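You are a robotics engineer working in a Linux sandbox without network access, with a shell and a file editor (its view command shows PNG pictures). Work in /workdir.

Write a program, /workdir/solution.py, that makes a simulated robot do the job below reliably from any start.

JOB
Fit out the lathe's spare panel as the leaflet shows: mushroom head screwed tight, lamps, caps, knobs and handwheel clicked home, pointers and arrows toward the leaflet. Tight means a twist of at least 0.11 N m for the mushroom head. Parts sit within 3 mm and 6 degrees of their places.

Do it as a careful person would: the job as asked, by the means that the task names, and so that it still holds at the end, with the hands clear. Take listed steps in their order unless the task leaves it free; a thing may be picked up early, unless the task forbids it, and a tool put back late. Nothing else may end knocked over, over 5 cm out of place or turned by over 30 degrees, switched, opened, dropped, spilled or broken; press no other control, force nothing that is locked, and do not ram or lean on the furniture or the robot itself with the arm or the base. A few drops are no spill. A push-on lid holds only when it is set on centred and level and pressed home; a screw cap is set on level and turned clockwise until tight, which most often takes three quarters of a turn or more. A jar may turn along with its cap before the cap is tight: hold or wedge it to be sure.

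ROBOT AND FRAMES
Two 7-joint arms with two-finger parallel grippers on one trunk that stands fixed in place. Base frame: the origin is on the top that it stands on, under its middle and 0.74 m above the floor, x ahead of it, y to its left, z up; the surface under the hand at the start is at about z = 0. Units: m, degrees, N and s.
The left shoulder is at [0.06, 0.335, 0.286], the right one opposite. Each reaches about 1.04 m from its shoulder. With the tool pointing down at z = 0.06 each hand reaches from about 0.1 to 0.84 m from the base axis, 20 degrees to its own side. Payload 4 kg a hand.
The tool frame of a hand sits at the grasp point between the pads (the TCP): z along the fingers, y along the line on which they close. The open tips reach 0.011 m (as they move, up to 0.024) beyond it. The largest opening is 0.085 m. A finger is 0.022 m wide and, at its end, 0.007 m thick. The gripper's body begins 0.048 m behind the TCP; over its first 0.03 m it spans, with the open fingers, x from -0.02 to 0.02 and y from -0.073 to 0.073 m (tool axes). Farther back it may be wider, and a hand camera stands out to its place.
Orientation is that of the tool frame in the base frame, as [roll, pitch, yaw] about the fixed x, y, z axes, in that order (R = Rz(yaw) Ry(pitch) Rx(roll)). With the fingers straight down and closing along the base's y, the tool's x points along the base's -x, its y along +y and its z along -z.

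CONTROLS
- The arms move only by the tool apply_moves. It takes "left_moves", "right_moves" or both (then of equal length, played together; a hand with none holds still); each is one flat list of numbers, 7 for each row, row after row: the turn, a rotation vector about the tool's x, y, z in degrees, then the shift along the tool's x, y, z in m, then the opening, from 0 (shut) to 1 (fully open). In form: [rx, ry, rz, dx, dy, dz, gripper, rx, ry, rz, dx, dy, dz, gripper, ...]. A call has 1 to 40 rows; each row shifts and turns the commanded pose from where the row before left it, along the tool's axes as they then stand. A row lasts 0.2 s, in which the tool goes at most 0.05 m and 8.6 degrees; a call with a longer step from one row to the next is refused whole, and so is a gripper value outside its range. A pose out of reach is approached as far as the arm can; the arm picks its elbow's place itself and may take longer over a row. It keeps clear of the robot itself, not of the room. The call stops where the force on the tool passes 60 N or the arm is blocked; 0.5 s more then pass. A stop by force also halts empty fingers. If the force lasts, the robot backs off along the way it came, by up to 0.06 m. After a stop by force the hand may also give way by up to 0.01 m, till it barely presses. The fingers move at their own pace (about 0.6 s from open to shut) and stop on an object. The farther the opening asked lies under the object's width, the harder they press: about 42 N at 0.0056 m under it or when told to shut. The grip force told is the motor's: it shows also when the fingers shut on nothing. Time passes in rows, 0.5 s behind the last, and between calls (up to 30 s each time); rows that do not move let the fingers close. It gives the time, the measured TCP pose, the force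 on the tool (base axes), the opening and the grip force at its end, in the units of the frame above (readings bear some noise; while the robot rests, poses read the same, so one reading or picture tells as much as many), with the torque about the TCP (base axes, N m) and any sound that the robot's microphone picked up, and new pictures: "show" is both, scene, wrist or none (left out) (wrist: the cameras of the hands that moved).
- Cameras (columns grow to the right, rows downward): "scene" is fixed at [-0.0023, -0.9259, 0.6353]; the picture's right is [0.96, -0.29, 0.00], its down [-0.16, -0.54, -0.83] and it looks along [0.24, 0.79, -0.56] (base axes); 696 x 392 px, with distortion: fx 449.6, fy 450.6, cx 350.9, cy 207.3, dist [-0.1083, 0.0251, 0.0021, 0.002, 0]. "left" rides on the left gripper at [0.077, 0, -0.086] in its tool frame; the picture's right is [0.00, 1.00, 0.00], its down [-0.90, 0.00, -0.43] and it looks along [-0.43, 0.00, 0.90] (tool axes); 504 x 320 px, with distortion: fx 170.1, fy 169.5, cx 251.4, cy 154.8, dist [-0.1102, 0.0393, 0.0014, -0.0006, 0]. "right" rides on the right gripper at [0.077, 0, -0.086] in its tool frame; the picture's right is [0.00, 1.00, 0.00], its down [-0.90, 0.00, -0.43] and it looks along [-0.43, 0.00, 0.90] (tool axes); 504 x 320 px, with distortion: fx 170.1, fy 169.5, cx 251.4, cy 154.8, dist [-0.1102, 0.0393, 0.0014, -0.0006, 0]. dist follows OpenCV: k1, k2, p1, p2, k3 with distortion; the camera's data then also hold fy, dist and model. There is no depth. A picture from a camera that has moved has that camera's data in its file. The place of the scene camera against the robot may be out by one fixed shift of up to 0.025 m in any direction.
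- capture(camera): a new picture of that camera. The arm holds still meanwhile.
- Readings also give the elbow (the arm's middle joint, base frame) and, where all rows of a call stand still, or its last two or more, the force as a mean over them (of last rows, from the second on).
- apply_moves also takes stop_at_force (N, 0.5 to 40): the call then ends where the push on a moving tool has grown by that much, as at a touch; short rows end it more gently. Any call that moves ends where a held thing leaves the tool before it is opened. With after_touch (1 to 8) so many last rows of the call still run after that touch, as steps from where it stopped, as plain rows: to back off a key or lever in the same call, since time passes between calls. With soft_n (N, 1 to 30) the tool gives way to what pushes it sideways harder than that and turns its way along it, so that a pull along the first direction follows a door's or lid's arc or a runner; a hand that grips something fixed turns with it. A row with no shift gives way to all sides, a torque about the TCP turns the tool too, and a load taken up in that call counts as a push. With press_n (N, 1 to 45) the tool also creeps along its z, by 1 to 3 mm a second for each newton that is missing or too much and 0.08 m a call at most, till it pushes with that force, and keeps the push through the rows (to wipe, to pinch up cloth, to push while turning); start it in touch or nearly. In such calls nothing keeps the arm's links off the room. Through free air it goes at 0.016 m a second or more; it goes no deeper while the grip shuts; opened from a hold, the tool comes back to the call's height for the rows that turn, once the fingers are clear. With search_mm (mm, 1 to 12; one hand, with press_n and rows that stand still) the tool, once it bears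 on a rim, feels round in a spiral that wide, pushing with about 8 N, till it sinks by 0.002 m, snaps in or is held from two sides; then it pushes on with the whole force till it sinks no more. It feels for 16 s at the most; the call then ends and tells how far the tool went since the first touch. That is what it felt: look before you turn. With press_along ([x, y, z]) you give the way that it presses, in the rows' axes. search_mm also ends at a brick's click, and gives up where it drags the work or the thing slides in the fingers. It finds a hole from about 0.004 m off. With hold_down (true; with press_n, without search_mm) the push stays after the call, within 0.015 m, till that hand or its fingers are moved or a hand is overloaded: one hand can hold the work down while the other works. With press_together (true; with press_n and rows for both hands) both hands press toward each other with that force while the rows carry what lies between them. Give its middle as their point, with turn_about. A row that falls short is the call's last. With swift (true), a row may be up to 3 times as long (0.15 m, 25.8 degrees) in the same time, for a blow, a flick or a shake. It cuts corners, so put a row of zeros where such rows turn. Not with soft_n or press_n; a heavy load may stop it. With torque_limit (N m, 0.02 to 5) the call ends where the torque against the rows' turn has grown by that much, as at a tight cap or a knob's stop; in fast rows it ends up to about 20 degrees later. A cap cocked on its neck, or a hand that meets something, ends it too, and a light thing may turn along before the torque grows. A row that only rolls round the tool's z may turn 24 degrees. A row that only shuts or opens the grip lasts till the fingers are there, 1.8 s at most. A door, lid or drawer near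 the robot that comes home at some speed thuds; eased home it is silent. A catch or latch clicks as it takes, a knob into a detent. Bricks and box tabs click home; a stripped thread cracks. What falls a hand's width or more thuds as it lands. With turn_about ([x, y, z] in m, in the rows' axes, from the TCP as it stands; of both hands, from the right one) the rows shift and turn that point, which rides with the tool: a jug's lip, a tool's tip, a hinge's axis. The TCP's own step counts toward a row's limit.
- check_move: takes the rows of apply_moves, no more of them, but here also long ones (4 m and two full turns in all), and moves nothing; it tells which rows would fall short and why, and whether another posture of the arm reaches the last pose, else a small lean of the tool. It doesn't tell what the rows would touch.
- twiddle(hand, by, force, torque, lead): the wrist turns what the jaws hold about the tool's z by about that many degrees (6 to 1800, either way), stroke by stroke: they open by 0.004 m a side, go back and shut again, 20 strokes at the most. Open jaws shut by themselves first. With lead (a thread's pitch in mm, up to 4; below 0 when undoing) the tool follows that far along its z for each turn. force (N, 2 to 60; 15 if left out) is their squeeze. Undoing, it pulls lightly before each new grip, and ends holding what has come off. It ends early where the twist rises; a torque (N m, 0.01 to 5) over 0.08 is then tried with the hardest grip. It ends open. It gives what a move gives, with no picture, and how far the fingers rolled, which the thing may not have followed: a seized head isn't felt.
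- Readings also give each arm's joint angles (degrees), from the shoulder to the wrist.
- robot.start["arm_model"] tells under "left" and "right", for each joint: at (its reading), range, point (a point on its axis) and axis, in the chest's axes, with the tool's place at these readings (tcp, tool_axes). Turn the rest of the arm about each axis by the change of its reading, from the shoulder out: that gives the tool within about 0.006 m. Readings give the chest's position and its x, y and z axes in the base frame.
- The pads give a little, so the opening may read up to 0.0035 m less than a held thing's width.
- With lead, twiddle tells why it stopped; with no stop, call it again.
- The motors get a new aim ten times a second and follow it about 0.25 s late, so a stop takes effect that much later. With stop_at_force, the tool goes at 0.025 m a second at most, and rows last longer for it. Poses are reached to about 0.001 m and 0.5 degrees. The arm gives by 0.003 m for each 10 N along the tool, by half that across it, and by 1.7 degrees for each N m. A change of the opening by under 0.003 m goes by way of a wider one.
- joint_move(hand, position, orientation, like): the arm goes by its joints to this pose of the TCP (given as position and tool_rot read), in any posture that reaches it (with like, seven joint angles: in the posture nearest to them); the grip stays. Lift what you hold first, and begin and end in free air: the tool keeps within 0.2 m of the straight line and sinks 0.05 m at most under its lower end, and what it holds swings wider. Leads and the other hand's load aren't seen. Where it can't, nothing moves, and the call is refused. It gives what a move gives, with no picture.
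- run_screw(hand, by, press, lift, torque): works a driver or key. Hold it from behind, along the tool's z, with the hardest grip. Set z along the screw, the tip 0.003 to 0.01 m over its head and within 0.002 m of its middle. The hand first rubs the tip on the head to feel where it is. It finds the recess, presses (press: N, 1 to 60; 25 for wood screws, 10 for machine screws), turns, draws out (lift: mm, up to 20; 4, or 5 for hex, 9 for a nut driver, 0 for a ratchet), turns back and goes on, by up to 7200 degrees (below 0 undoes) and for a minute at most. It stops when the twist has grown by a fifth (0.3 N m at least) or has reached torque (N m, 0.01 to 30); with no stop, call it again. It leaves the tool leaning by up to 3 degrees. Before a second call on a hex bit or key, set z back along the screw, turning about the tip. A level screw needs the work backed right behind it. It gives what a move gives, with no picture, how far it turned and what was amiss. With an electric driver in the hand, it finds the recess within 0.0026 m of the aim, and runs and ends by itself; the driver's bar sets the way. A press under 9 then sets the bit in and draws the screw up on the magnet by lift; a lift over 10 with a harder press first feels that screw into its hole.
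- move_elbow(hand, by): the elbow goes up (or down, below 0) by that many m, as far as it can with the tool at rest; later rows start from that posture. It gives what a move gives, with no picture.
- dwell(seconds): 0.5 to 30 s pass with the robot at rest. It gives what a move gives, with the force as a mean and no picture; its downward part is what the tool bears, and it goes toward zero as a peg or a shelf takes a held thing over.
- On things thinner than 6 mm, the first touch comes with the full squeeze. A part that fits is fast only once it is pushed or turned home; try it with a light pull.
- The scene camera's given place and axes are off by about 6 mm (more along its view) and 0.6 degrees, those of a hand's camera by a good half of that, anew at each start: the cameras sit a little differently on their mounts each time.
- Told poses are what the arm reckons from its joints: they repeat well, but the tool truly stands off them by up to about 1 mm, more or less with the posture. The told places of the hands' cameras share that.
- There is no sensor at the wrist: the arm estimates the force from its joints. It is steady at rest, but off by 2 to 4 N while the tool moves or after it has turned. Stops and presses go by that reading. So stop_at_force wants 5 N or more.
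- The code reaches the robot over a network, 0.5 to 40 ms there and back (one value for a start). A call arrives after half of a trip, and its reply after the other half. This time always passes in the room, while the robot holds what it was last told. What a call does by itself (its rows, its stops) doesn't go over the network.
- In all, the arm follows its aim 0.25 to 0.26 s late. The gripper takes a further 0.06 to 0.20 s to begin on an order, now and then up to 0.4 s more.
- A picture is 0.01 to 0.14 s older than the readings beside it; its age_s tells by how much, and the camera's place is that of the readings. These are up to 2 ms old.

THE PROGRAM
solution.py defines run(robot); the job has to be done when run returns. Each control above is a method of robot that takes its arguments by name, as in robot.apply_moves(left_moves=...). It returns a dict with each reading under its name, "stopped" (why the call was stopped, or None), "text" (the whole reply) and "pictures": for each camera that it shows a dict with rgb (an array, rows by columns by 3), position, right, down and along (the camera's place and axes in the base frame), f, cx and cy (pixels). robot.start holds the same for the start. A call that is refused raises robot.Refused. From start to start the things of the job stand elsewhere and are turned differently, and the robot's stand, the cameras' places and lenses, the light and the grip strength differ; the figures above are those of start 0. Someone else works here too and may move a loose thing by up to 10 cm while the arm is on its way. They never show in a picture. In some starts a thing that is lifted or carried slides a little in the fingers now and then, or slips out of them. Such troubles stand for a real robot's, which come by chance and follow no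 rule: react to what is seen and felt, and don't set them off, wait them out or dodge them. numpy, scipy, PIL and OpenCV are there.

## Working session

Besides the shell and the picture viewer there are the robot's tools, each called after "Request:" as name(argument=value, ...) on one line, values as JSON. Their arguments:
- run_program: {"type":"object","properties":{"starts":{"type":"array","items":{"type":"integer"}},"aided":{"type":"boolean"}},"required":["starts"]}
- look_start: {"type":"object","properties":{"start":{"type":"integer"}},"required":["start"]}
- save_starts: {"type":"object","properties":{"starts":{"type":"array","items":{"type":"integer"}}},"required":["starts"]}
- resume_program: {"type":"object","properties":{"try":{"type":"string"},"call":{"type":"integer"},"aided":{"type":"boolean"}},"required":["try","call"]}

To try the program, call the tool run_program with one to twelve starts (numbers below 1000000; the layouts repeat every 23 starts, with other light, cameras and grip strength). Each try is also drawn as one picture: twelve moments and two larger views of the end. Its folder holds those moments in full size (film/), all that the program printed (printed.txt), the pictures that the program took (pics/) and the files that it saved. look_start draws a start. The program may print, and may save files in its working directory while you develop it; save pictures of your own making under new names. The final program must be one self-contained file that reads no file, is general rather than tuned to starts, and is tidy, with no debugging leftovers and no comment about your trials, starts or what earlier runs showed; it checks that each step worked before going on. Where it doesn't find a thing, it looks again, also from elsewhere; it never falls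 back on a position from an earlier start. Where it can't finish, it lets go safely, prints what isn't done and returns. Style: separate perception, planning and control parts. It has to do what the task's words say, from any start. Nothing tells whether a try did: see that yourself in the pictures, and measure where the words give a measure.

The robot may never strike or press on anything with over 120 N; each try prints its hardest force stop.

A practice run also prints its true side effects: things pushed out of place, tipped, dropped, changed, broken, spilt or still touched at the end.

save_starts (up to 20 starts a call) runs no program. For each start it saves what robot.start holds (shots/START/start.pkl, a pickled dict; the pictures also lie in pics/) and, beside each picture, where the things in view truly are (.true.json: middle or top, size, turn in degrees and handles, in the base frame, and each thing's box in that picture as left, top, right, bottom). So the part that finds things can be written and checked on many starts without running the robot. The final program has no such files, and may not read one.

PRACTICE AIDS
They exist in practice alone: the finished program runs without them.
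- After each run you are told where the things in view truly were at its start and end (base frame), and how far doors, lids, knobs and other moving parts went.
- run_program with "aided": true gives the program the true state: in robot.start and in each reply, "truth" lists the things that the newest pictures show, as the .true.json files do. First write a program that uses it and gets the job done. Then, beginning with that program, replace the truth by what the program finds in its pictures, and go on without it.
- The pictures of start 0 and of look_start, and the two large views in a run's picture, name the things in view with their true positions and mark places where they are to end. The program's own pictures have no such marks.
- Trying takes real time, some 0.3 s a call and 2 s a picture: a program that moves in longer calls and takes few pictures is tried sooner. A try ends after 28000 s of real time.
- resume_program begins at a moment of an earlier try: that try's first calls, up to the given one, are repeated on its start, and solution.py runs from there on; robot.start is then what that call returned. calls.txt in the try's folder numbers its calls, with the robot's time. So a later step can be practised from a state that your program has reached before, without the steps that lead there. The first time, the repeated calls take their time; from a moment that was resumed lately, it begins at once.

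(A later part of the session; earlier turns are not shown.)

```bash
cd /workdir && wc -l src/*.py && cat src/p3xx_trace.py
```

```text
   311 src/p0_head.py
   228 src/p1_models.py
   239 src/p2_view.py
    90 src/p3_find.py
   227 src/p3x_chart.py
    84 src/p3xx_trace.py
    36 src/p3y_parts.py
    99 src/p3z_bench.py
   137 src/p4a_arm.py
   356 src/p4b_plan.py
   187 src/p5_control.py
   451 src/p6_job.py
  2445 total


class Tracing:
    """The contours that a view shows round a spot, sorted by direction, on a level millimetre grid through the spot."""

    HALF, WAYS = 100, 8

    def __init__(self, view, spot):
        self.eye, self.spot = view.eye, spot
        span = np.arange(-self.HALF, self.HALF) * MM
        pixels = view.project(spot + grid(span, span))
        in_sight = ~grow(sample(view.open_sky, pixels) == 0, 2)
        slopes = np.stack(np.gradient(blur(sample(view.rgb, pixels, cv2.INTER_CUBIC), 0.8), axis=(0, 1)), -1)
        whole = np.linalg.norm(slopes, axis=(2, 3)) + 1e-3
        layers = []
        for way in circle(1, sides=2 * self.WAYS)[:self.WAYS]:
            strength = np.linalg.norm(slopes @ way, axis=2)
            layer = blur(credit(1.2 * strength) * (strength / whole) ** 8 * in_sight, 1.2)
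            layers.append(layer - blur(layer, 5))
        self.layers = np.vstack(layers)

    def cast(self, points):
        """Where the lines of sight to some points cross the grid."""
        rays = points - self.eye
        return (self.eye - self.spot + rays * (self.spot[2] - self.eye[2]) / rays[..., 2:])[..., 1::-1] / MM + self.HALF

    def votes(self, shape, pose, offsets=np.zeros((1, 3))):
        """For each offset of the pose: the length of contour that runs along the shape's edges."""
        points, tangents, _, lengths, _ = shape.edges(carry(inverse(pose), self.eye))
        cells = self.cast(carry(pose, points))
        runs = self.cast(carry(pose, points + lengths[:, None] * tangents)) - cells
        cells[:, 1] += np.round(np.arctan2(runs[:, 1], -runs[:, 0]) / np.pi * self.WAYS) % self.WAYS * 2 * self.HALF
        middle = carry(pose, shape.corners.mean(0))
        moves = self.cast(middle + offsets) - self.cast(middle)
        return sample(self.layers, np.float32(cells) + np.float32(moves)[:, None]) @ np.linalg.norm(runs, axis=1)


def outline_guess(tracings, kind, tilt, spot):
    """The pose within 3 cm of a spot in which a part's body, leaning by `tilt`, runs best along the contours."""
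    steps = np.arange(-30, 31, 3) * MM
    offsets = np.vstack([grid(steps, steps, rise * MM).reshape(-1, 3) for rise in np.linspace(0, 14, 5)])
    count = max(1, round(np.sin(np.radians(tilt)) * max(kind.radius / MM, 14)))
    guesses = []
    for yaw, roll in itertools.product(np.arange(count) * 360 / count, (0, 30, 60) if kind.square else (0,)):
        rest = turn("z", yaw) @ turn("y", tilt) @ turn("z", roll)
        corners = carry(rest, kind.body.corners)
        pose = frame(spot - np.r_[corners.mean(0)[:2], corners[:, 2].min()]) @ rest
        scores = sum(tracing.votes(kind.body, pose, offsets) for tracing in tracings)
        guesses.append((scores.max(), frame(offsets[np.argmax(scores)]) @ pose))
    return max(guesses, key=lambda guess: guess[0])[1]


def trace(views, kind, spot, solids):
    """The part near a spot on the bench or panel, however it leans, on which three or more views agree; else None."""
    def hidden(points, eye):
        return screened(points, eye, solids)

    def refined(shape, guess, reaches):
        middle = frame(kind.centre(guess))
        return fit_pose(views, shape, lambda values: middle @ nudge(values) @ inverse(middle) @ guess,
                        [1.5 * MM] * 3 + [0.08] * 3, reaches, hidden)

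    def votes(pose):
        return sum(tracing.votes(kind.shape, pose)[0] for tracing in tracings)

    ring = spot + at_height(circle(0.03, sides=6), 0.02)
    views = [view for view in sorted(views, key=lambda view: np.linalg.norm(view.eye - spot))
             if np.linalg.norm(view.eye - spot) < 0.33 and unit(view.eye - spot)[2] > 0.55
             and np.mean(view.sees(ring) & ~hidden(ring, view.eye)) > 0.4][:5]
    if len(views) < 3:
        return None
    tracings = [Tracing(view, spot + 0.015 * UP) for view in views]
    ends = (np.eye(4), frame(2 * kind.body.corners.mean(0)) @ turn("x", 180))
    rolls = range(0, 360 if kind.directed else 1, 90 if kind.square else 10)
    found = []
    for tilt in (0, 15, 30, 45, 60, 75, 90, 180):
        body = refined(kind.body, outline_guess(tracings, kind, tilt, spot), (4, 2.5))[0]
        whole = max((body @ end @ turn("z", roll) for end in ends for roll in rolls), key=votes)
        pose, share, length = refined(kind.shape, whole, (2.5, 1.5))
        if gaps(kind.centre(pose), solids) > 3 * MM and gaps(carry(pose, kind.shape.corners), solids).min() > -6 * MM:
            askew = min(abs(lean(pose) - lean(rest)) for rest in (np.eye(4), *kind.tumbles))
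            evidence = 2.5 * (share * length + votes(pose)) / (length + 30) + 0.2 * ramp(askew, 15, 5)
            found.append(Part(kind, pose, evidence, traced=True))
    return max((part for part in found if part.certainty > SURE), key=lambda part: part.certainty, default=None)
```

```bash
cd /workdir && cat src/p0_head.py src/p1_models.py
```

```text
"""Fits out the lathe's spare control panel in the order of the leaflet.

The file has five parts: geometry and models, perception, planning, control and the job itself.
Poses are 4 x 4 matrices in metres; the drawings of the things are given in millimetres.
"""
import copy
import itertools
from contextlib import contextmanager, suppress
from dataclasses import dataclass, field, replace
from functools import cached_property, lru_cache

import cv2
import numpy as np
from scipy.ndimage import maximum_filter
from scipy.spatial import ConvexHull
from scipy.spatial.transform import Rotation

MM = 1e-3
HANDS = ("left", "right")
UP = np.array([0.0, 0.0, 1.0])
DOWN = np.diag([1.0, -1.0, -1.0, 1.0])


# ======================================================================================
# Geometry
# ======================================================================================

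def frame(position=(0, 0, 0), rotation=None):
    pose = np.eye(4)
    pose[:3, 3] = position
    if rotation is not None:
        pose[:3, :3] = rotation
    return pose


def shift(x=0.0, y=0.0, z=0.0):
    return frame((x, y, z))


def spin(vector):
    """The rotation matrix of a rotation vector in radians."""
    return cv2.Rodrigues(np.asarray(vector, float))[0]


def turn(axis, degrees):
    return frame(rotation=spin(np.eye(3)["xyz".index(axis)] * np.radians(degrees)))


def rotation_vector(rotation):
    return Rotation.from_matrix(rotation).as_rotvec()


def angle_between(a, b):
    """The angle in degrees between the orientations of two poses."""
    cosine = (np.sum(a[:3, :3] * b[:3, :3]) - 1) / 2
    return np.degrees(np.arccos(np.clip(cosine, -1, 1)))


def distance(a, b):
    return np.linalg.norm(a[:3, 3] - b[:3, 3])


def inverse(pose):
    return frame(-pose[:3, 3] @ pose[:3, :3], pose[:3, :3].T)


def carry(pose, points):
    return np.asarray(points) @ pose[:3, :3].T + pose[:3, 3]


def raised(pose, height):
    return shift(z=height) @ pose


def heading(pose):
    return np.degrees(np.arctan2(pose[1, 0], pose[0, 0]))


def lean(pose):
    """How far a pose's z axis is from straight up, in degrees."""
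    return np.degrees(np.arccos(np.clip(pose[2, 2], -1, 1)))


def wrap(degrees):
    return (degrees + 180.0) % 360.0 - 180.0


def unit(vectors):
    vectors = np.asarray(vectors, float)
    return vectors / np.maximum(np.linalg.norm(vectors, axis=-1, keepdims=True), 1e-12)


def ramp(values, zero, one):
    """Rises, or falls, from 0 at `zero` to 1 at `one`."""
    return np.clip((values - zero) / (one - zero), 0.0, 1.0)


def circle(radius, x=0.0, y=0.0, sides=32):
    angles = np.arange(sides) * 2 * np.pi / sides
    return np.c_[x + radius * np.cos(angles), y + radius * np.sin(angles)]


def rectangle(width, depth, x=0.0, y=0.0):
    return np.array([[-1, -1], [1, -1], [1, 1], [-1, 1]]) * [width / 2, depth / 2] + [x, y]


def at_height(outline, z):
    return np.c_[outline, np.full(len(outline), float(z))]


def prism(outline, bottom, top):
    return np.vstack([at_height(outline, bottom), at_height(outline, top)])


def turned(*profile, x=0.0, y=0.0):
    """The corner points of a convex turned body with a profile of (radius, height) pairs."""
    return np.vstack([at_height(circle(radius, x, y), z) for radius, z in profile])


def grid(xs, ys, z=0.0):
    return np.stack(np.broadcast_arrays(xs[:, None], ys[None, :], z), -1)


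def along(start, end, spacing):
    """Evenly spread points on a segment, and the length that each stands for."""
    length = np.linalg.norm(end - start)
    count = max(1, int(np.ceil(length / spacing)))
    return start + np.outer((np.arange(count) + 0.5) / count, end - start), length / count


@dataclass
class Mark:
    """An anticlockwise outline on a level face; `tint` is the colour inside less that outside."""
    outline: np.ndarray
    z: float
    tint: tuple = (0, 0, 0)
    facing: int = 1
    weight: float = 1.0

    def depths(self, points):
        """How far inside the outline the points lie; below zero outside."""
        return np.array([cv2.pointPolygonTest(np.float32(self.outline), point, True) for point in points.tolist()])


@dataclass
class Print:
    """Sample points on a part, and how much of a tint each should show when that side faces the camera."""
    points: np.ndarray
    pattern: np.ndarray
    tint: tuple
    facing: int              # 1 for the top, -1 for the underside, 0 for the flank of a part that lies on its side

    @classmethod
    def of(cls, marks):
        corners = np.vstack([mark.outline for mark in marks])
        spots = grid(*(np.arange(low - 3, high + 3.1, 0.8) for low, high in zip(corners.min(0), corners.max(0))))
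        spots = spots.reshape(-1, 3)[:, :2]
        depths = np.max([mark.depths(spots) for mark in marks], axis=0)
        near = depths > -4
        return cls(at_height(spots[near], marks[0].z) * MM, ramp(depths[near], -1, 1), unit(marks[0].tint), marks[0].facing)

    def faces(self, pose, eye):
        if not self.facing:
            return abs(pose[2, 2]) < 0.2
        return self.facing * pose[:3, 2] @ unit(eye - carry(pose, self.points[0])) > 0.3


class Shape:
    """Convex solids and flat marks, broken up into the edge points that a camera can find."""

    def __init__(self, solids, marks=(), tint=(0, 0, 0), spacing=2.0, outlined=None, flanks=()):
        self.solids = [np.asarray(solid, float) * MM for solid in solids]
        self.corners = np.vstack(self.solids)
        self.tint = unit(tint)
        self.marks, self.flanks = marks, flanks
        hulls = [ConvexHull(solid) for solid in self.solids]
        self.planes = [faces_of(solid) for solid in self.solids]
        rows = []
        for owner, hull in enumerate(hulls[:outlined]):
            for start, end, face, other in self._creases(hull):
                points, length = along(start, end, spacing * MM)
                rows += [(p, unit(end - start), face, other, length, owner, np.zeros(3)) for p in points]
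        for mark in marks:
            outline = at_height(mark.outline, mark.z) * MM
            for start, end in zip(outline, np.roll(outline, -1, axis=0)):
                points, length = along(start, end, spacing * MM)
                tangent = unit(end - start)
                rows += [(p, tangent, UP * mark.facing, np.cross(tangent, UP), length * mark.weight, -1,
                          unit(mark.tint)) for p in points]
        (self.points, self.tangents, self.face, self.other,
         self.lengths, self.owner, self.tints) = map(np.array, zip(*rows))

    @cached_property
    def prints(self):
        faces = ([mark for mark in self.marks if mark.facing == facing and any(mark.tint)] for facing in (1, -1))
        return [*self.flanks, *(Print.of(marks) for marks in faces if marks)]

    @staticmethod
    def _creases(hull):
        normals = hull.equations[:, :3]
        for index, neighbours in enumerate(hull.neighbors):
            for corner, other in enumerate(neighbours):
                if other > index and normals[index] @ normals[other] < 0.99999:
                    start, end = hull.points[np.delete(hull.simplices[index], corner)]
                    yield start, end, normals[index], normals[other]

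    def hides(self, points, eye, owner=None, margin=-0.1 * MM):
        """Which points the solids, grown by `margin`, hide from the eye; all in the shape's frame."""
        hidden = np.zeros(len(points), bool)
        for index, planes in enumerate(self.planes):
            blocked = ray_hits(planes, points, eye, margin)
            hidden |= blocked if owner is None else blocked & (owner != index)
        return hidden

    def edges(self, eye):
        """The edges in sight of the eye: points, tangents, outward directions, lengths and tints."""
        sight = unit(eye - self.points)
        first, second = np.sum(self.face * sight, 1), np.sum(self.other * sight, 1)
        is_mark = self.owner < 0
        rim = ~is_mark & (first * second < 0)
        crease = ~is_mark & (np.minimum(first, second) > 0.2) & (np.sum(self.face * self.other, 1) < 0.6)
        keep = np.flatnonzero(rim | crease | (is_mark & (first > 0.25)))
        keep = keep[~self.hides(self.points[keep], eye, self.owner[keep])]
        outward = np.where(is_mark[:, None], self.other,
                           np.abs(second)[:, None] * self.face + np.abs(first)[:, None] * self.other)
        tints = np.where(rim[:, None], self.tint, self.tints)
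        lengths = self.lengths * np.where(crease, 0.4, 1.0)
        return self.points[keep], self.tangents[keep], unit(outward[keep]), lengths[keep], tints[keep]


def faces_of(corners):
    """The planes that bound the convex hull of some points."""
    return np.unique(ConvexHull(corners).equations.round(6), axis=0)


def ray_hits(planes, points, eye, margin):
    """Which of the segments from the points to the eye pass through a convex solid."""
    near = points @ planes[:, :3].T + planes[:, 3] - margin
    far = planes[:, :3] @ eye + planes[:, 3] - margin
    with np.errstate(divide="ignore", invalid="ignore"):
        crossing = near / (near - far)
    enters = np.where(near > 0, np.where(far < 0, crossing, 2.0), 0.0).max(1)
    leaves = np.where((near <= 0) & (far > 0), crossing, 1.0).min(1)
    return enters < leaves


class Solid:
    """An obstacle: a box that is widened by `radius` about its upright and padded all round by `pad`."""

    def __init__(self, pose, half, radius=0.0, pad=0.0):
        self.back, self.half, self.radius, self.pad = inverse(pose), np.asarray(half, float), radius, pad
        extent = np.abs(pose[:3, :3]) @ (self.half + [radius, radius, 0]) + pad
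        self.low, self.high = pose[:3, 3] - extent, pose[:3, 3] + extent

    def gaps(self, points):
        """The distances of points from the surface, below zero inside."""
        x, y, z = np.moveaxis(np.abs(carry(self.back, points)) - self.half, -1, 0)
        across = np.hypot(np.maximum(x, 0), np.maximum(y, 0)) + np.minimum(np.maximum(x, y), 0) - self.radius
        return np.hypot(np.maximum(across, 0), np.maximum(z, 0)) + np.minimum(np.maximum(across, z), 0) - self.pad

    @cached_property
    def corners(self):
        """Points whose hull takes in the solid."""
        rounding = circle(self.radius + self.pad, sides=16)
        outline = np.unique((rectangle(*2 * self.half[:2])[:, None] + rounding).reshape(-1, 2), axis=0)
        return carry(inverse(self.back), prism(outline, -self.half[2] - self.pad, self.half[2] + self.pad))

    @cached_property
    def planes(self):
        return faces_of(self.corners)


def block(pose, low, high, pad=0.0):
    return Solid(pose @ frame(np.add(low, high) / 2), np.subtract(high, low) / 2, pad=pad)


def drum(pose, radius, height):
    return Solid(pose @ shift(z=height / 2), (0, 0, height / 2), radius)


def capsule(start, end, radius):
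    half = np.subtract(end, start) / 2
    rotation = spin(unit(np.cross(UP, half)) * np.arccos(np.clip(unit(half)[2], -1, 1)))
    return Solid(frame(start + half, rotation), (0, 0, np.linalg.norm(half)), pad=radius)


def gaps(points, solids):
    return np.min([solid.gaps(points) for solid in solids], axis=0)


def clearance(centres, radii, solids, most=0.02):
    """The least gap between some spheres and the solids, counted up to `most`."""
    low, high = centres - (radii + most)[:, None], centres + (radii + most)[:, None]
    lowest, highest = low.min(0), high.max(0)
    for solid in solids:
        if np.all(lowest < solid.high) and np.all(highest > solid.low):
            near = np.all((low < solid.high) & (high > solid.low), axis=1)
            most = np.min(solid.gaps(centres[near]) - radii[near], initial=most)
    return most


def screened(points, eye, solids, margin=0.0):
    """Which points the solids, grown by `margin`, hide from the eye."""
    hidden = np.zeros(len(points), bool)
    low, high = np.minimum(points, eye) - margin, np.maximum(points, eye) + margin
    for solid in solids:
        near = np.flatnonzero(~hidden & np.all((low < solid.high) & (high > solid.low), axis=1))
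        if len(near):
            hidden[near] = ray_hits(solid.planes, points[near], eye, margin)
    return hidden


# ======================================================================================
# Models of the parts, the panel, the leaflet and the hand
# ======================================================================================

RED, GREEN, BLUE, YELLOW = (1, -0.5, -0.5), (-0.7, 1, -0.3), (-0.6, -0.4, 1), (0.6, 0.4, -1)
LIGHT, DARK, STEEL = (1, 1, 1), (-1, -1, -1), (-1.5, 0, 1.5)

PANEL_SIZE = (296, 168, 45)
PANEL_TOP = PANEL_SIZE[2] * MM
STOP, MODE, FEED, WHEEL = (-108, 34), (-32, 36), (36, 36), (105, -20)
START, HOLD, JOG, RESET = (-112, -45), (-56, -45), (-4, -45), (42, -45)
BADGE = (107, 66)


def post(place, *profile):
    return turned(*profile, x=place[0], y=place[1])


def panel_shapes():
    """The prints of the bare panel, and the same with its box: origin in the middle of its top, x to the right, y toward the leaflet."""
    marks = [Mark(rectangle(69, 15, *BADGE), 0, (1, 0.9, -0.2)),
             Mark(rectangle(28.6, 28.6, *RESET), 0, (1, 0.9, -0.2)),
             Mark(rectangle(28.6, 28.6, *JOG), 0, (-0.2, 0.1, 1)),
             Mark(circle(20.4, *START), 0, (-0.1, 1, 0)),
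             Mark(circle(20.4, *HOLD), 0, (1, 0, -0.2)),
             Mark(circle(14, *MODE), 0, DARK),
             Mark(circle(14, *FEED), 0, LIGHT)]
    marks += [Mark(np.array([[0, 18], [4.5, 29], [-4.5, 29]]) + place, 0, LIGHT) for place in (MODE, FEED)]
    posts = [post(STOP, (10, 0), (10, 12)), post(STOP, (5, 0), (5, 24)),
             post(WHEEL, (8, 0), (8, 12)), post(WHEEL, (4, 0), (4, 22))]
    posts += [post(place, (10, 0), (10, 11)) for place in (START, HOLD)]
    posts += [post(place, (9, 0), (9, 4), (4, 18)) for place in (MODE, FEED)]
    posts += [prism(rectangle(8, 8, *place), 0, 11) for place in (JOG, RESET)]
    box = prism(rectangle(*PANEL_SIZE[:2]), -PANEL_SIZE[2], -0.2)
    return Shape(posts, marks, outlined=0), Shape([box], marks, DARK, spacing=4.0)


PANEL, PANEL_FROM_AFAR = panel_shapes()


@dataclass(frozen=True)
class Hold:
    """A place where the fingers can take a part, in the part's frame and in millimetres."""
    width: float
    bottom: float            # the lowest that the finger tips may come
    top: float               # the top of the band that the pads bear on
    headings: tuple = tuple(range(0, 360, 10))
    squares: bool = False    # whether the pads turn the part square to them
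    cost: float = 0.0


@dataclass(frozen=True, eq=False)
class Kind:
    """A sort of part: origin in the middle of its underside, pointer or arrow along y."""
    name: str
    colour: str
    shape: Shape
    holds: tuple             # the one round its body comes last
    tumbles: tuple = ()      # the turns from upright after which it lies still
    directed: bool = False
    square: bool = False
    flutes: int = 0          # the grooves round its rim, one of them on its x axis

    @cached_property
    def radius(self):
        return self.shape.corners[:, 0].max()

    @cached_property
    def height(self):
        return self.shape.corners[:, 2].max()

    @cached_property
    def body(self):
        """Its shape without marks, pointer or handle."""
        return Shape([solid / MM for solid in self.shape.solids[:1 if self.directed else None]], spacing=4.0)

    @property
    def squat(self):
        """Whether its foot is so wide that the part falls back on it from a fair lean."""
        return self.shape.corners[self.shape.corners[:, 2] < MM, 0].max() > self.height / 2

    def centre(self, pose):
        return carry(pose, UP * self.height / 2)

    def rested(self, pose):
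        """The pose let down, or lifted, till the part touches the bench."""
        return raised(pose, -carry(pose, self.shape.corners)[:, 2].min())


def lying(degrees, rolls=(0,)):
    return tuple(turn("y", degrees) @ turn("z", roll) for roll in rolls)


def bore(outline):
    return Mark(outline, 0, DARK, facing=-1)


def button_cap(colour, tint):
    shape = Shape([turned((14.8, 0), (14.8, 27.4), (13.4, 28.6))], [bore(circle(11.2))], tint)
    return Kind(f"{colour} button cap", colour, shape, (Hold(30, 10, 28),), lying(90) + lying(180))


def key_cap(name, colour, tint, marks):
    body = np.vstack([at_height(rectangle(22, 22), 0), at_height(rectangle(21.4, 21.4), 15)])
    hold = Hold(22, 3, 14, (0, 90, 180, 270), squares=True)
    shape = Shape([body], marks + [bore(rectangle(9, 9))], tint, spacing=1.5)
    return Kind(name, colour, shape, (hold,), lying(90, hold.headings) + lying(180), directed=True, square=True)


def knob(name, tint, line_tint):
    ridge = np.array([[-6, -15.2], [6, -15.2], [6, 4], [2, 16], [-2, 16], [-6, 4]])
    line = Mark(rectangle(2.9, 17, 0, 6.4), 25.7, line_tint, weight=2.0)
    shape = Shape([turned((17, 0), (17, 13)), prism(ridge, 5, 25.7)], [line, bore(circle(5))], tint)
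    holds = (Hold(12, 14, 26, (90, 270), squares=True), Hold(34, 2.5, 12, cost=3.0))
    return Kind(name, "grey", shape, holds, lying(90, range(0, 360, 60)) + lying(131, (0, 180)) + lying(180), directed=True)


STOP_COLLAR = Kind("stop collar", "yellow",
                   Shape([turned((27.8, 0), (27.8, 9.7))], [Mark(circle(11.7), 9.7, weight=2.0)], YELLOW),
                   (Hold(56, 2, 9),), lying(90))
SCALE_RING = Kind("scale ring", "grey",
                  Shape([turned((28.5, 0), (28.5, 10))], [Mark(circle(9), 10, weight=2.0)]),
                  (Hold(58, 2, 9),), lying(90))
MUSHROOM = Kind("mushroom head", "red",
                Shape([turned((9, 10), (20, 12.8), (20, 22.5), (14, 26.6), (6, 27.9)), turned((9, 0), (9, 15))], tint=RED),
                (Hold(40, 10, 22),), lying(49) + lying(90) + lying(180))
LAMP = Kind("pilot lamp", "white",
            Shape([turned((6, 7.6), (6, 18.3), (4.3, 22)), turned((3, 0), (3, 12))], [Mark(circle(4.3), 22, LIGHT)],
                  flanks=[Print(np.outer(np.arange(1, 15, 0.5), UP) * MM, ramp(np.arange(1, 15, 0.5), 8.6, 6.6), STEEL, 0)]),
            (Hold(12, 10.5, 19),), lying(90))
GREEN_CAP, RED_CAP = button_cap("green", GREEN), button_cap("red", RED)
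JOG_CAP = key_cap("jog key cap", "blue", BLUE, [Mark(
    np.array([[-2.4, -7.5], [2.4, -7.5], [2.4, -0.5], [6.8, -0.5], [0, 8.5], [-6.8, -0.5], [-2.4, -0.5]]),
    15, (1, 0.8, 0.3), weight=2.0)])
RESET_CAP = key_cap("reset key cap", "yellow", YELLOW, [
    Mark(np.array([[-6.5, -7], [6.5, -7], [0, 2.5]]), 15, (-1, -1, 0), weight=2.0),
    Mark(rectangle(15, 3, 0, 5.4), 15, (-1, -1, 0), weight=2.0)])
MODE_KNOB, FEED_KNOB = knob("mode knob", DARK, LIGHT), knob("feed knob", (0, 0, 0), DARK)
WHEEL_FLATS = tuple(np.arange(11.25, 360, 22.5))
HANDWHEEL = Kind("handwheel", "grey",
                 Shape([turned((23.5, 0), (23.5, 15), (22.5, 16)), turned((4.1, 5), (4.1, 29), x=15.8)],
                       [Mark(circle(3.9, 15.8), 29, LIGHT, weight=3.0)], DARK),
                 (Hold(47.5, 4, 16, WHEEL_FLATS), Hold(48, 4, 16, cost=2.5)),
                 lying(90, range(0, 360, 45)) + lying(160, (180,)), directed=True, flutes=24)
RACK = Kind("lamp rack", "grey",
            Shape([prism(rectangle(70, 28), 0, 16), prism(rectangle(114, 22), 0, 3)],
                  [Mark(circle(3.2, x), 16, DARK, weight=2.0) for x in (-20, 20)], spacing=3.0),
            (), directed=True, square=True)
KINDS = (STOP_COLLAR, SCALE_RING, MUSHROOM, LAMP, GREEN_CAP, RED_CAP, JOG_CAP, RESET_CAP, MODE_KNOB, FEED_KNOB,
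         HANDWHEEL, RACK)


@dataclass(frozen=True, eq=False)
class Seat:
    """Where a part goes on the panel; heights are those of its underside, in millimetres."""
    label: str
    kind: Kind
    place: tuple
    entry: float             # where it first meets its post or socket
    home: float
    fixing: str
    covers: "Seat" = None    # the seat that must be filled first, since this part closes it off

    def pose(self, panel, height=None):
        return panel @ frame(np.r_[self.place, self.home if height is None else height] * MM)


def leaflet_steps():
    collar = Seat("stop collar", STOP_COLLAR, STOP, 25, 0, "lay")
    ring = Seat("scale ring", SCALE_RING, WHEEL, 23, 0, "lay")
    start_lamp = Seat("START lamp", LAMP, START, 11, 3, "click")
    hold_lamp = Seat("HOLD lamp", LAMP, HOLD, 11, 3, "click")
    return [collar, ring,
            Seat("mushroom head", MUSHROOM, STOP, 25, 14.2, "screw", collar),
            start_lamp, hold_lamp,
            Seat("START cap", GREEN_CAP, START, 25, 2, "click", start_lamp),
            Seat("HOLD cap", RED_CAP, HOLD, 25, 2, "click", hold_lamp),
            Seat("JOG key cap", JOG_CAP, JOG, 11, 3, "click"),
            Seat("RESET key cap", RESET_CAP, RESET, 11, 3, "click"),
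            Seat("MODE knob", MODE_KNOB, MODE, 18, 4, "click"),
            Seat("FEED knob", FEED_KNOB, FEED, 18, 4, "click"),
            Seat("handwheel", HANDWHEEL, WHEEL, 23, 12, "click", ring)]


SEATS = leaflet_steps()
THREAD_PITCH, THREAD_LENGTH = 1.5, 4.6
TIGHT = 0.11                 # N m

LEAFLET_FACE = shift(y=-0.099) @ turn("x", 60)
LEAFLET_SHEET = (420, 306)
LEAFLET_PICTURES = [rectangle(123, 67, 100, 50), np.array([[-159, 50], [-60, 16], [-46, 66], [-142, 92]]),
                    np.array([[-195, 228], [-118, 203], [-106, 238], [-180, 258]])]
LEAFLET = Shape([prism(rectangle(420, 300, 0, 156), -3, -0.5)], [Mark(p, 0, DARK) for p in LEAFLET_PICTURES],
                spacing=4.0, outlined=0)

MAX_OPENING = 0.085
PAD_HALF_WIDTH = 11
CAMERA_IN_TOOL = frame((0.0768, 0.0, -0.086)) @ turn("z", 90) @ turn("x", -25.47)


def tip_reach(opening):
    """How far the finger tips reach beyond the grasp point; they swing forward as they close."""
    return np.sqrt(0.0572 ** 2 - (0.0372 - (MAX_OPENING - opening) / 2) ** 2) - 0.0327


@lru_cache(maxsize=None)
def hand_solids(opening_mm):
    """The hand in its tool frame: both fingers with their links, the palm, then what lies behind."""
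    gap, tip = opening_mm / 2, tip_reach(opening_mm * MM) / MM
    swing = np.radians((85 - opening_mm) * 0.54 - 6)
    knuckle = (31 + 34 * np.cos(swing), -86 + 32 * np.sin(swing))
    sections = [(11, [(gap, tip), (gap + 7, tip), (gap + 9, tip - 38), (gap, tip - 38)]),
                (14, [(gap, tip - 38), (gap + 10, tip - 37), (gap + 31, tip - 46), (gap + 31, tip - 54), (gap, tip - 54)]),
                (20, [(gap + 1, tip - 48), (gap + 31, tip - 50), (knuckle[0] + 9, knuckle[1] - 3), (36, -96), (7, -82)])]
    fingers = [np.array([(x, side * y, z) for x in (-half, half) for y, z in outline])
               for half, outline in sections for side in (-1, 1)]
    palm = np.vstack([at_height(rectangle(42, 40), -48), turned((38, -80), (43, -105), (39, -140))])
    camera = np.array([(x, y, z) for x, z in ((58, -92), (80, -80), (96, -110), (72, -122)) for y in (-23, 23)])
    return fingers + [palm, camera, prism(rectangle(28, 50, -45), -130, -78),
                      prism(rectangle(50, 96, 60), -198, -124), turned((44, -140), (46, -330))]


@lru_cache(maxsize=None)
def hand_planes(opening_mm):
    """The faces of those solids of the hand that its own camera has in sight."""
    return [faces_of(solid * MM) for solid in hand_solids(opening_mm)[:7]]
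```

```bash
cd /workdir && cat src/p2_view.py src/p3_find.py
```

```text
# ======================================================================================
# Perception
# ======================================================================================

@dataclass
class Mount:
    """Where a hand's camera sits in its tool frame."""
    pose: np.ndarray = field(default_factory=CAMERA_IN_TOOL.copy)
    panel: np.ndarray = None    # the panel's pose as this hand reckons it, once the mount is measured


class View:
    """A picture of a hand's camera, with the pose and opening of the hand that took it."""

    def __init__(self, picture, tool, opening, mount):
        self.rgb = np.asarray(picture["rgb"], np.float32)
        self.focal = np.array([picture["f"], picture.get("fy", picture["f"])], float)
        self.centre = np.array([picture["cx"], picture["cy"]]) - 0.5
        self.distortion = np.asarray(picture.get("dist", np.zeros(5)), float)
        self.tool, self.opening, self.mount = tool, opening, mount

    @property
    def pose(self):
        return self.tool @ self.mount.pose

    @property
    def eye(self):
        return self.pose[:3, 3]

    def moved(self, tool, mount=None):
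        """The same picture as if taken from another pose of the hand, or with another mount."""
        other = copy.copy(self)
        other.tool, other.mount = tool, mount or self.mount
        return other

    def pixels(self, points):
        """The pixels of points given in the camera's frame."""
        flat = points[..., :2] / np.maximum(points[..., 2:], 1e-3)
        x, y = flat[..., 0], flat[..., 1]
        k1, k2, p1, p2, k3 = self.distortion
        r2 = np.minimum(x * x + y * y, 4.5)
        scale = 1 + r2 * (k1 + r2 * (k2 + r2 * k3))
        bent = np.stack([x * scale + 2 * p1 * x * y + p2 * (r2 + 2 * x * x),
                         y * scale + 2 * p2 * x * y + p1 * (r2 + 2 * y * y)], -1)
        return np.clip(bent * self.focal + self.centre, -3000, 3000)

    def project(self, points):
        return self.pixels(carry(inverse(self.pose), points))

    def depth(self, points):
        return (np.asarray(points) - self.eye) @ self.pose[:3, 2]

    @cached_property
    def open_sky(self):
        """1 where the picture is clear of its border and of the hand."""
        mask = np.zeros(self.rgb.shape[:2], np.uint8)
        mask[2:-2, 2:-2] = 1
        for solid in hand_solids(round(self.opening / MM))[:7]:
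            points = carry(inverse(CAMERA_IN_TOOL), solid * MM)
            rays = points / np.maximum(points[:, 2:], 0.01)
            hull = rays[ConvexHull(rays[:, :2]).vertices]
            border = np.vstack([np.linspace(a, b, 12) for a, b in zip(hull, np.roll(hull, -1, axis=0))])
            cv2.fillPoly(mask, [self.pixels(border).round().astype(np.int32)], 0)
        return cv2.erode(mask, np.ones((7, 7), np.uint8))

    @cached_property
    def well_inside(self):
        return cv2.erode(self.open_sky, np.ones((31, 31), np.uint8))

    @cached_property
    def slopes(self):
        smooth = cv2.GaussianBlur(self.rgb, (0, 0), 0.7)
        return [cv2.Sobel(smooth, cv2.CV_32F, dx, 1 - dx, ksize=3, scale=1 / 8) for dx in (1, 0)]

    def sees(self, points):
        """Which points are inside the picture and not behind the hand."""
        pixels = self.project(points)
        seen = np.all((pixels > 3) & (pixels < np.array(self.rgb.shape[1::-1]) - 4), axis=1) & (self.depth(points) > 0.02)
        doubtful = np.flatnonzero(seen & (sample(self.open_sky, pixels) == 0))
        if len(doubtful):
            local = carry(inverse(self.tool), points[doubtful])
            for planes in hand_planes(round(self.opening / MM)):
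                seen[doubtful] &= ~ray_hits(planes, local, self.mount.pose[:3, 3], 1.2 * MM)
        return seen

    def covers(self, points, screens):
        """Which points lie well inside the picture, steeply enough below the camera and not behind a screen."""
        covered = ((sample(self.well_inside, self.project(points)) > 0) & (self.depth(points) > 0.03)
                   & (unit(self.eye - points)[:, 2] > 0.63))
        covered[covered] = ~screened(points[covered], self.eye, screens)
        return covered


def sample(image, pixels, method=cv2.INTER_LINEAR):
    flat = np.asarray(pixels, np.float32).reshape(-1, 2)
    width = min(max(len(flat), 1), 1024)
    padded = np.vstack([flat, np.zeros((-len(flat) % width if len(flat) else 1, 2), np.float32)])
    values = cv2.remap(image, padded.reshape(-1, width, 2), None, method)
    return values.reshape(len(padded), -1)[:len(flat)].reshape(np.shape(pixels)[:-1] + image.shape[2:])


def edge_strength(slopes, tints):
    """How strongly colour slopes speak for edges; where a tint is known, they must lean its way."""
    along_tint = np.where(np.any(tints != 0, -1), np.sum(slopes * tints, -1), np.inf)
    return np.clip(3 * along_tint, 0.0, np.linalg.norm(slopes, axis=-1))


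class Edges:
    """The edges of a shape that one view should show, and where it does show them."""

    def __init__(self, view, shape, pose, hidden=None):
        self.view = view
        points, tangents, outward, lengths, tints = shape.edges(carry(inverse(pose), view.eye))
        world = carry(pose, points)
        keep = view.sees(world)
        if hidden is not None:
            keep &= ~hidden(world, view.eye)
        self.points, self.tints = points[keep], tints[keep]
        self.pixels = view.project(world[keep])
        step = 0.1 * MM
        run = view.project(carry(pose, self.points + step * tangents[keep])) - self.pixels
        out = view.project(carry(pose, self.points + step * outward[keep])) - self.pixels
        normals = unit(run[:, ::-1] * [1, -1])
        self.normals = normals * np.sign(np.sum(normals * out, 1))[:, None]
        self.lengths = np.linalg.norm(run, axis=1) / step * lengths[keep]
        self.found, self.weights = self.pixels, np.zeros(len(self.points))

    def search(self, reach):
        """Looks for the edges up to `reach` pixels to either side."""
        step = 0.25
        offsets = np.arange(-reach - 0.75, reach + 0.76, step)
        spots = self.pixels[:, None] + offsets[None, :, None] * self.normals[:, None]
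        aside = 0.6 * self.normals[:, None, ::-1] * [1, -1]
        profile = sum(sample(self.view.rgb, spots + side * aside, cv2.INTER_CUBIC) for side in (-1, 1)) / 2
        strength = edge_strength((profile[:, :-6] - profile[:, 6:]) / (6 * step), self.tints[:, None])
        offsets = offsets[3:-3]
        rows = np.arange(len(strength))
        middle = strength[:, 1:-1]
        peaks = middle * (middle >= strength[:, :-2]) * (middle > strength[:, 2:])
        best = np.argmax(np.sqrt(peaks) * np.exp(-0.5 * (offsets[1:-1] / reach) ** 2), axis=1)
        before, peak, after = (strength[rows, best + k] for k in range(3))
        fine = (after - before) / (2 * np.maximum(2 * peak - before - after, 1e-6))
        self.found = self.pixels + (offsets[best + 1] + step * np.clip(fine, -0.5, 0.5))[:, None] * self.normals
        self.weights = self.lengths * credit(peaks[rows, best])
        return self

    def misses(self, in_camera):
        """The distances in pixels from the edges found, for a pose of the shape in the camera's frame."""
        return np.sum((self.view.pixels(carry(in_camera, self.points)) - self.found) * self.normals, 1)


def credit(strength):
    """0 for a slope within the picture's grain, toward 1 for a plain edge."""
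    return strength ** 2 / (strength ** 2 + 7.0 ** 2)


def robust_fit(misses, weights, spreads, start, tolerance):
    """The parameters, expected within `spreads` of zero, that bring most `misses` to zero."""
    values = np.array(start, float)
    for _ in range(4):
        base = misses(values)
        slopes = np.stack([(misses(values + step) - base) / 0.01 for step in 0.01 * np.diag(spreads)], 1)
        scaled = np.zeros(len(values))
        for _ in range(4):
            trust = weights / (1 + ((base + slopes @ scaled) / tolerance) ** 2) ** 2 / 0.5 ** 2
            normal = slopes.T @ (trust[:, None] * slopes) + np.eye(len(values))
            scaled = -np.linalg.solve(normal, slopes.T @ (trust * base) + values / spreads)
        values = values + scaled * spreads
        if np.abs(slopes @ scaled).max(initial=0) < 0.1:
            break
    return values


def nudge(values):
    """A small pose change: three shifts, then a rotation vector."""
    return frame(values[:3], spin(values[3:6]))


def slide(pose, values):
    """A pose shifted along the base axes and turned about its own upright."""
    return frame(pose[:3, 3] + values[:3], spin(UP * values[3]) @ pose[:3, :3])


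def share_met(edges, misses):
    weights = np.concatenate([e.weights for e in edges])
    return np.sum(weights * np.exp(-0.5 * (misses / 0.7) ** 2)) / max(sum(e.lengths.sum() for e in edges), 1.0)


def fit_pose(views, shape, place, spreads, reaches, hidden=None):
    """Fits `place(parameters)` to the edges; gives the pose, the share of edges met and their length."""
    values = np.zeros(len(spreads))
    for reach in reaches:
        edges = [Edges(view, shape, place(values), hidden).search(reach) for view in views]
        cameras = [inverse(view.pose) for view in views]

        def misses(trial):
            pose = place(trial)
            return np.concatenate([e.misses(camera @ pose) for e, camera in zip(edges, cameras)])

        weights = np.concatenate([e.weights for e in edges])
        values = robust_fit(misses, weights, np.asarray(spreads), values, 0.6 * reach)
    return place(values), share_met(edges, misses(values)), sum(e.lengths.sum() for e in edges)


def fit_mount(views, panel, hidden):
    """Fits the mount of the camera that took the views together with the panel; also gives the share of edges met."""
    spreads = np.r_[[10 * MM] * 2, 0.7 * MM, 0.05, [4 * MM] * 2, 7 * MM, [np.radians(0.4)] * 3,
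                    [0.3 * MM] * 3 * len(views)]
    values = np.zeros(len(spreads))
    mount = Mount()
    views = [view.moved(view.tool, mount) for view in views]
    tools = [inverse(view.tool) for view in views]

    def panel_in(trial, index):
        return shift(*trial[10 + 3 * index:13 + 3 * index]) @ slide(panel, trial)

    def misses(trial):
        camera = inverse(CAMERA_IN_TOOL @ nudge(trial[4:10]))
        return np.concatenate([e.misses(camera @ tools[i] @ panel_in(trial, i)) for i, e in enumerate(edges)])

    for reach in (16, 12, 10, 8, 6, 4, 3, 2, 1.5):
        edges = [Edges(view, PANEL, panel_in(values, i), hidden).search(reach) for i, view in enumerate(views)]
        weights = np.concatenate([e.weights for e in edges])
        values = robust_fit(misses, weights, spreads, values, 0.6 * reach)
        mount.pose, mount.panel = CAMERA_IN_TOOL @ nudge(values[4:10]), slide(panel, values)
    return mount, share_met(edges, misses(values))


def calibrate(views, panel, hidden):
    """The camera's mount with the panel's pose, from several first guesses if need be; None if nothing fits."""
    best, most = None, 0.55
    for x, y in itertools.product((0, -0.012, 0.012), repeat=2):
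        mount, share = fit_mount(views, shift(x, y) @ panel, hidden)
        if share > most:
            best, most = mount, share
        if most > 0.75:
            break
    return best

def hues(rgb):
    """How far red, green, blue and yellow stand out in each pixel, whatever the brightness."""
    red, green, blue = np.moveaxis(np.log(rgb + 0.08), -1, 0)
    return {"red": red - np.maximum(green, blue), "green": green - np.maximum(red, blue),
            "blue": blue - np.maximum(red, green), "yellow": np.minimum(red, green) - blue}


def panel_guesses(view):
    """Poses at which the panel's outline has dark inside it and its prints lie on spots of matching colour."""
    step = 3 * MM
    points = grid(np.arange(-0.2, 1.1, step), np.arange(-0.9, 0.9, step), PANEL_TOP)
    pixels = view.project(points)
    clear = (sample(view.open_sky, pixels) > 0) & (view.depth(points) > 0.05)
    white = np.percentile(view.rgb[view.open_sky > 0], 80, axis=0)
    spots = {}
    for name, hue in hues(cv2.blur(sample(view.rgb, pixels), (2, 2)) / white).items():
        small = cv2.morphologyEx(np.float32(np.maximum(hue, 0)), cv2.MORPH_TOPHAT, np.ones((17, 17), np.uint8))
        spots[name] = cv2.GaussianBlur(ramp(small, 0.05, 0.3) * clear, (0, 0), 4)
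    prints = [("green", START), ("red", HOLD), ("blue", JOG), ("yellow", RESET), ("yellow", BADGE)]
    turns = np.array([turn("z", angle) @ shift(-HOLD[0] * MM, -HOLD[1] * MM) for angle in range(0, 360, 2)])
    brightness = np.log(sample(view.rgb, pixels).mean(2) + 10)
    corners = rectangle(*PANEL_SIZE[:2])
    border = np.vstack([along(a, b, 40)[0] for a, b in zip(corners, np.roll(corners, 1, axis=0))])

    def read(chart, poses, places):
        local = np.c_[at_height(np.multiply(places, MM), 0), np.ones(len(places))]
        return sample(chart, (np.einsum("aij,pj->api", poses, local)[..., 1::-1] - points[0, 0, 1::-1]) / step)

    guesses = []
    for row, column in peaks_of(spots["red"], 9, 0.02)[:300]:
        poses = frame(points[row, column]) @ turns
        darker = np.clip(read(brightness, poses, 1.15 * border) - read(brightness, poses, 0.9 * border), -0.3, 0.3)
        score = 20 * darker.mean(1) + sum(np.log(np.minimum(read(spots[name], poses, [place])[:, 0], 0.5) + 0.02)
                                          for name, place in prints)
        guesses.append((score.max(), poses[np.argmax(score)]))
    return [pose for _, pose in sorted(guesses, key=lambda guess: -guess[0])[:6]]


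def peaks_of(scores, size, floor):
    """The cells of the local maxima above `floor`, the highest first."""
    cells = np.argwhere((scores == maximum_filter(scores, size)) & (scores > floor))
    return cells[np.argsort(-scores[tuple(cells.T)])]


def find_panel(views):
    """The panel's pose to within a centimetre or so, or None."""
    def fit(view, guess):
        pose, share, length = fit_pose([view], PANEL_FROM_AFAR, lambda values: slide(guess, values),
                                       [0.01, 0.01, 0.004, 0.1], (7, 5, 3, 2, 1.5))
        return (share - 0.45) * length, raised(pose, PANEL_TOP - pose[2, 3]), guess

    best, most = None, 60.0
    for view in views:
        rough = sorted((fit(view, guess) for guess in panel_guesses(view)), key=lambda result: -result[0])
        for (_, _, guess), (x, y) in itertools.product(rough[:2], [(0, 0), *circle(0.02, sides=6)]):
            score, pose, _ = fit(view, guess @ shift(x, y))
            if score > most:
                best, most = pose, score
    return best


def find_leaflet(views, panel):
    """The leaflet's pose, from its dark pictures on the white sheet somewhere behind the panel."""
    def ring_of(outline, scale):
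        corners = outline.mean(0) + scale * (outline - outline.mean(0))
        return np.vstack([corners, (corners + np.roll(corners, 1, axis=0)) / 2])

    dark, light = (carry(LEAFLET_FACE, at_height(np.vstack([ring_of(p, scale) for p in LEAFLET_PICTURES]), 0) * MM)
                   for scale in (0.8, 1.25))
    places = carry(panel, grid(np.arange(-0.25, 0.25, 0.008), np.arange(0.14, 0.45, 0.008), -PANEL_TOP)).reshape(-1, 3)
    guesses = []
    for angle in range(-40, 41, 4):
        rotation = turn("z", heading(panel) + angle)[:3, :3]
        total, count = 0.0, 12.0
        for view in views:
            brightness = np.log(view.rgb.mean(2) + 10)
            inner, outer = (view.project(places[:, None] + points @ rotation.T) for points in (dark, light))
            seen = sample(view.open_sky, inner) * sample(view.open_sky, outer)
            contrast = np.clip(sample(brightness, outer) - sample(brightness, inner), -0.5, 0.5)
            total, count = total + (seen * contrast).sum(1), count + seen.sum(1)
        guesses.append(((total / count).max(), frame(places[np.argmax(total / count)], rotation)))
    best, most = None, 80.0
    for _, guess in sorted(guesses, key=lambda guess: -guess[0])[:4]:
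        face, share, length = fit_pose(views, LEAFLET, lambda values: slide(guess, values) @ LEAFLET_FACE,
                                       [0.02, 0.02, 1e-6, 0.1], (5, 4, 3, 2))
        if share > 0.3 and share * length > most:
            best, most = face @ inverse(LEAFLET_FACE), share * length
    return best
```

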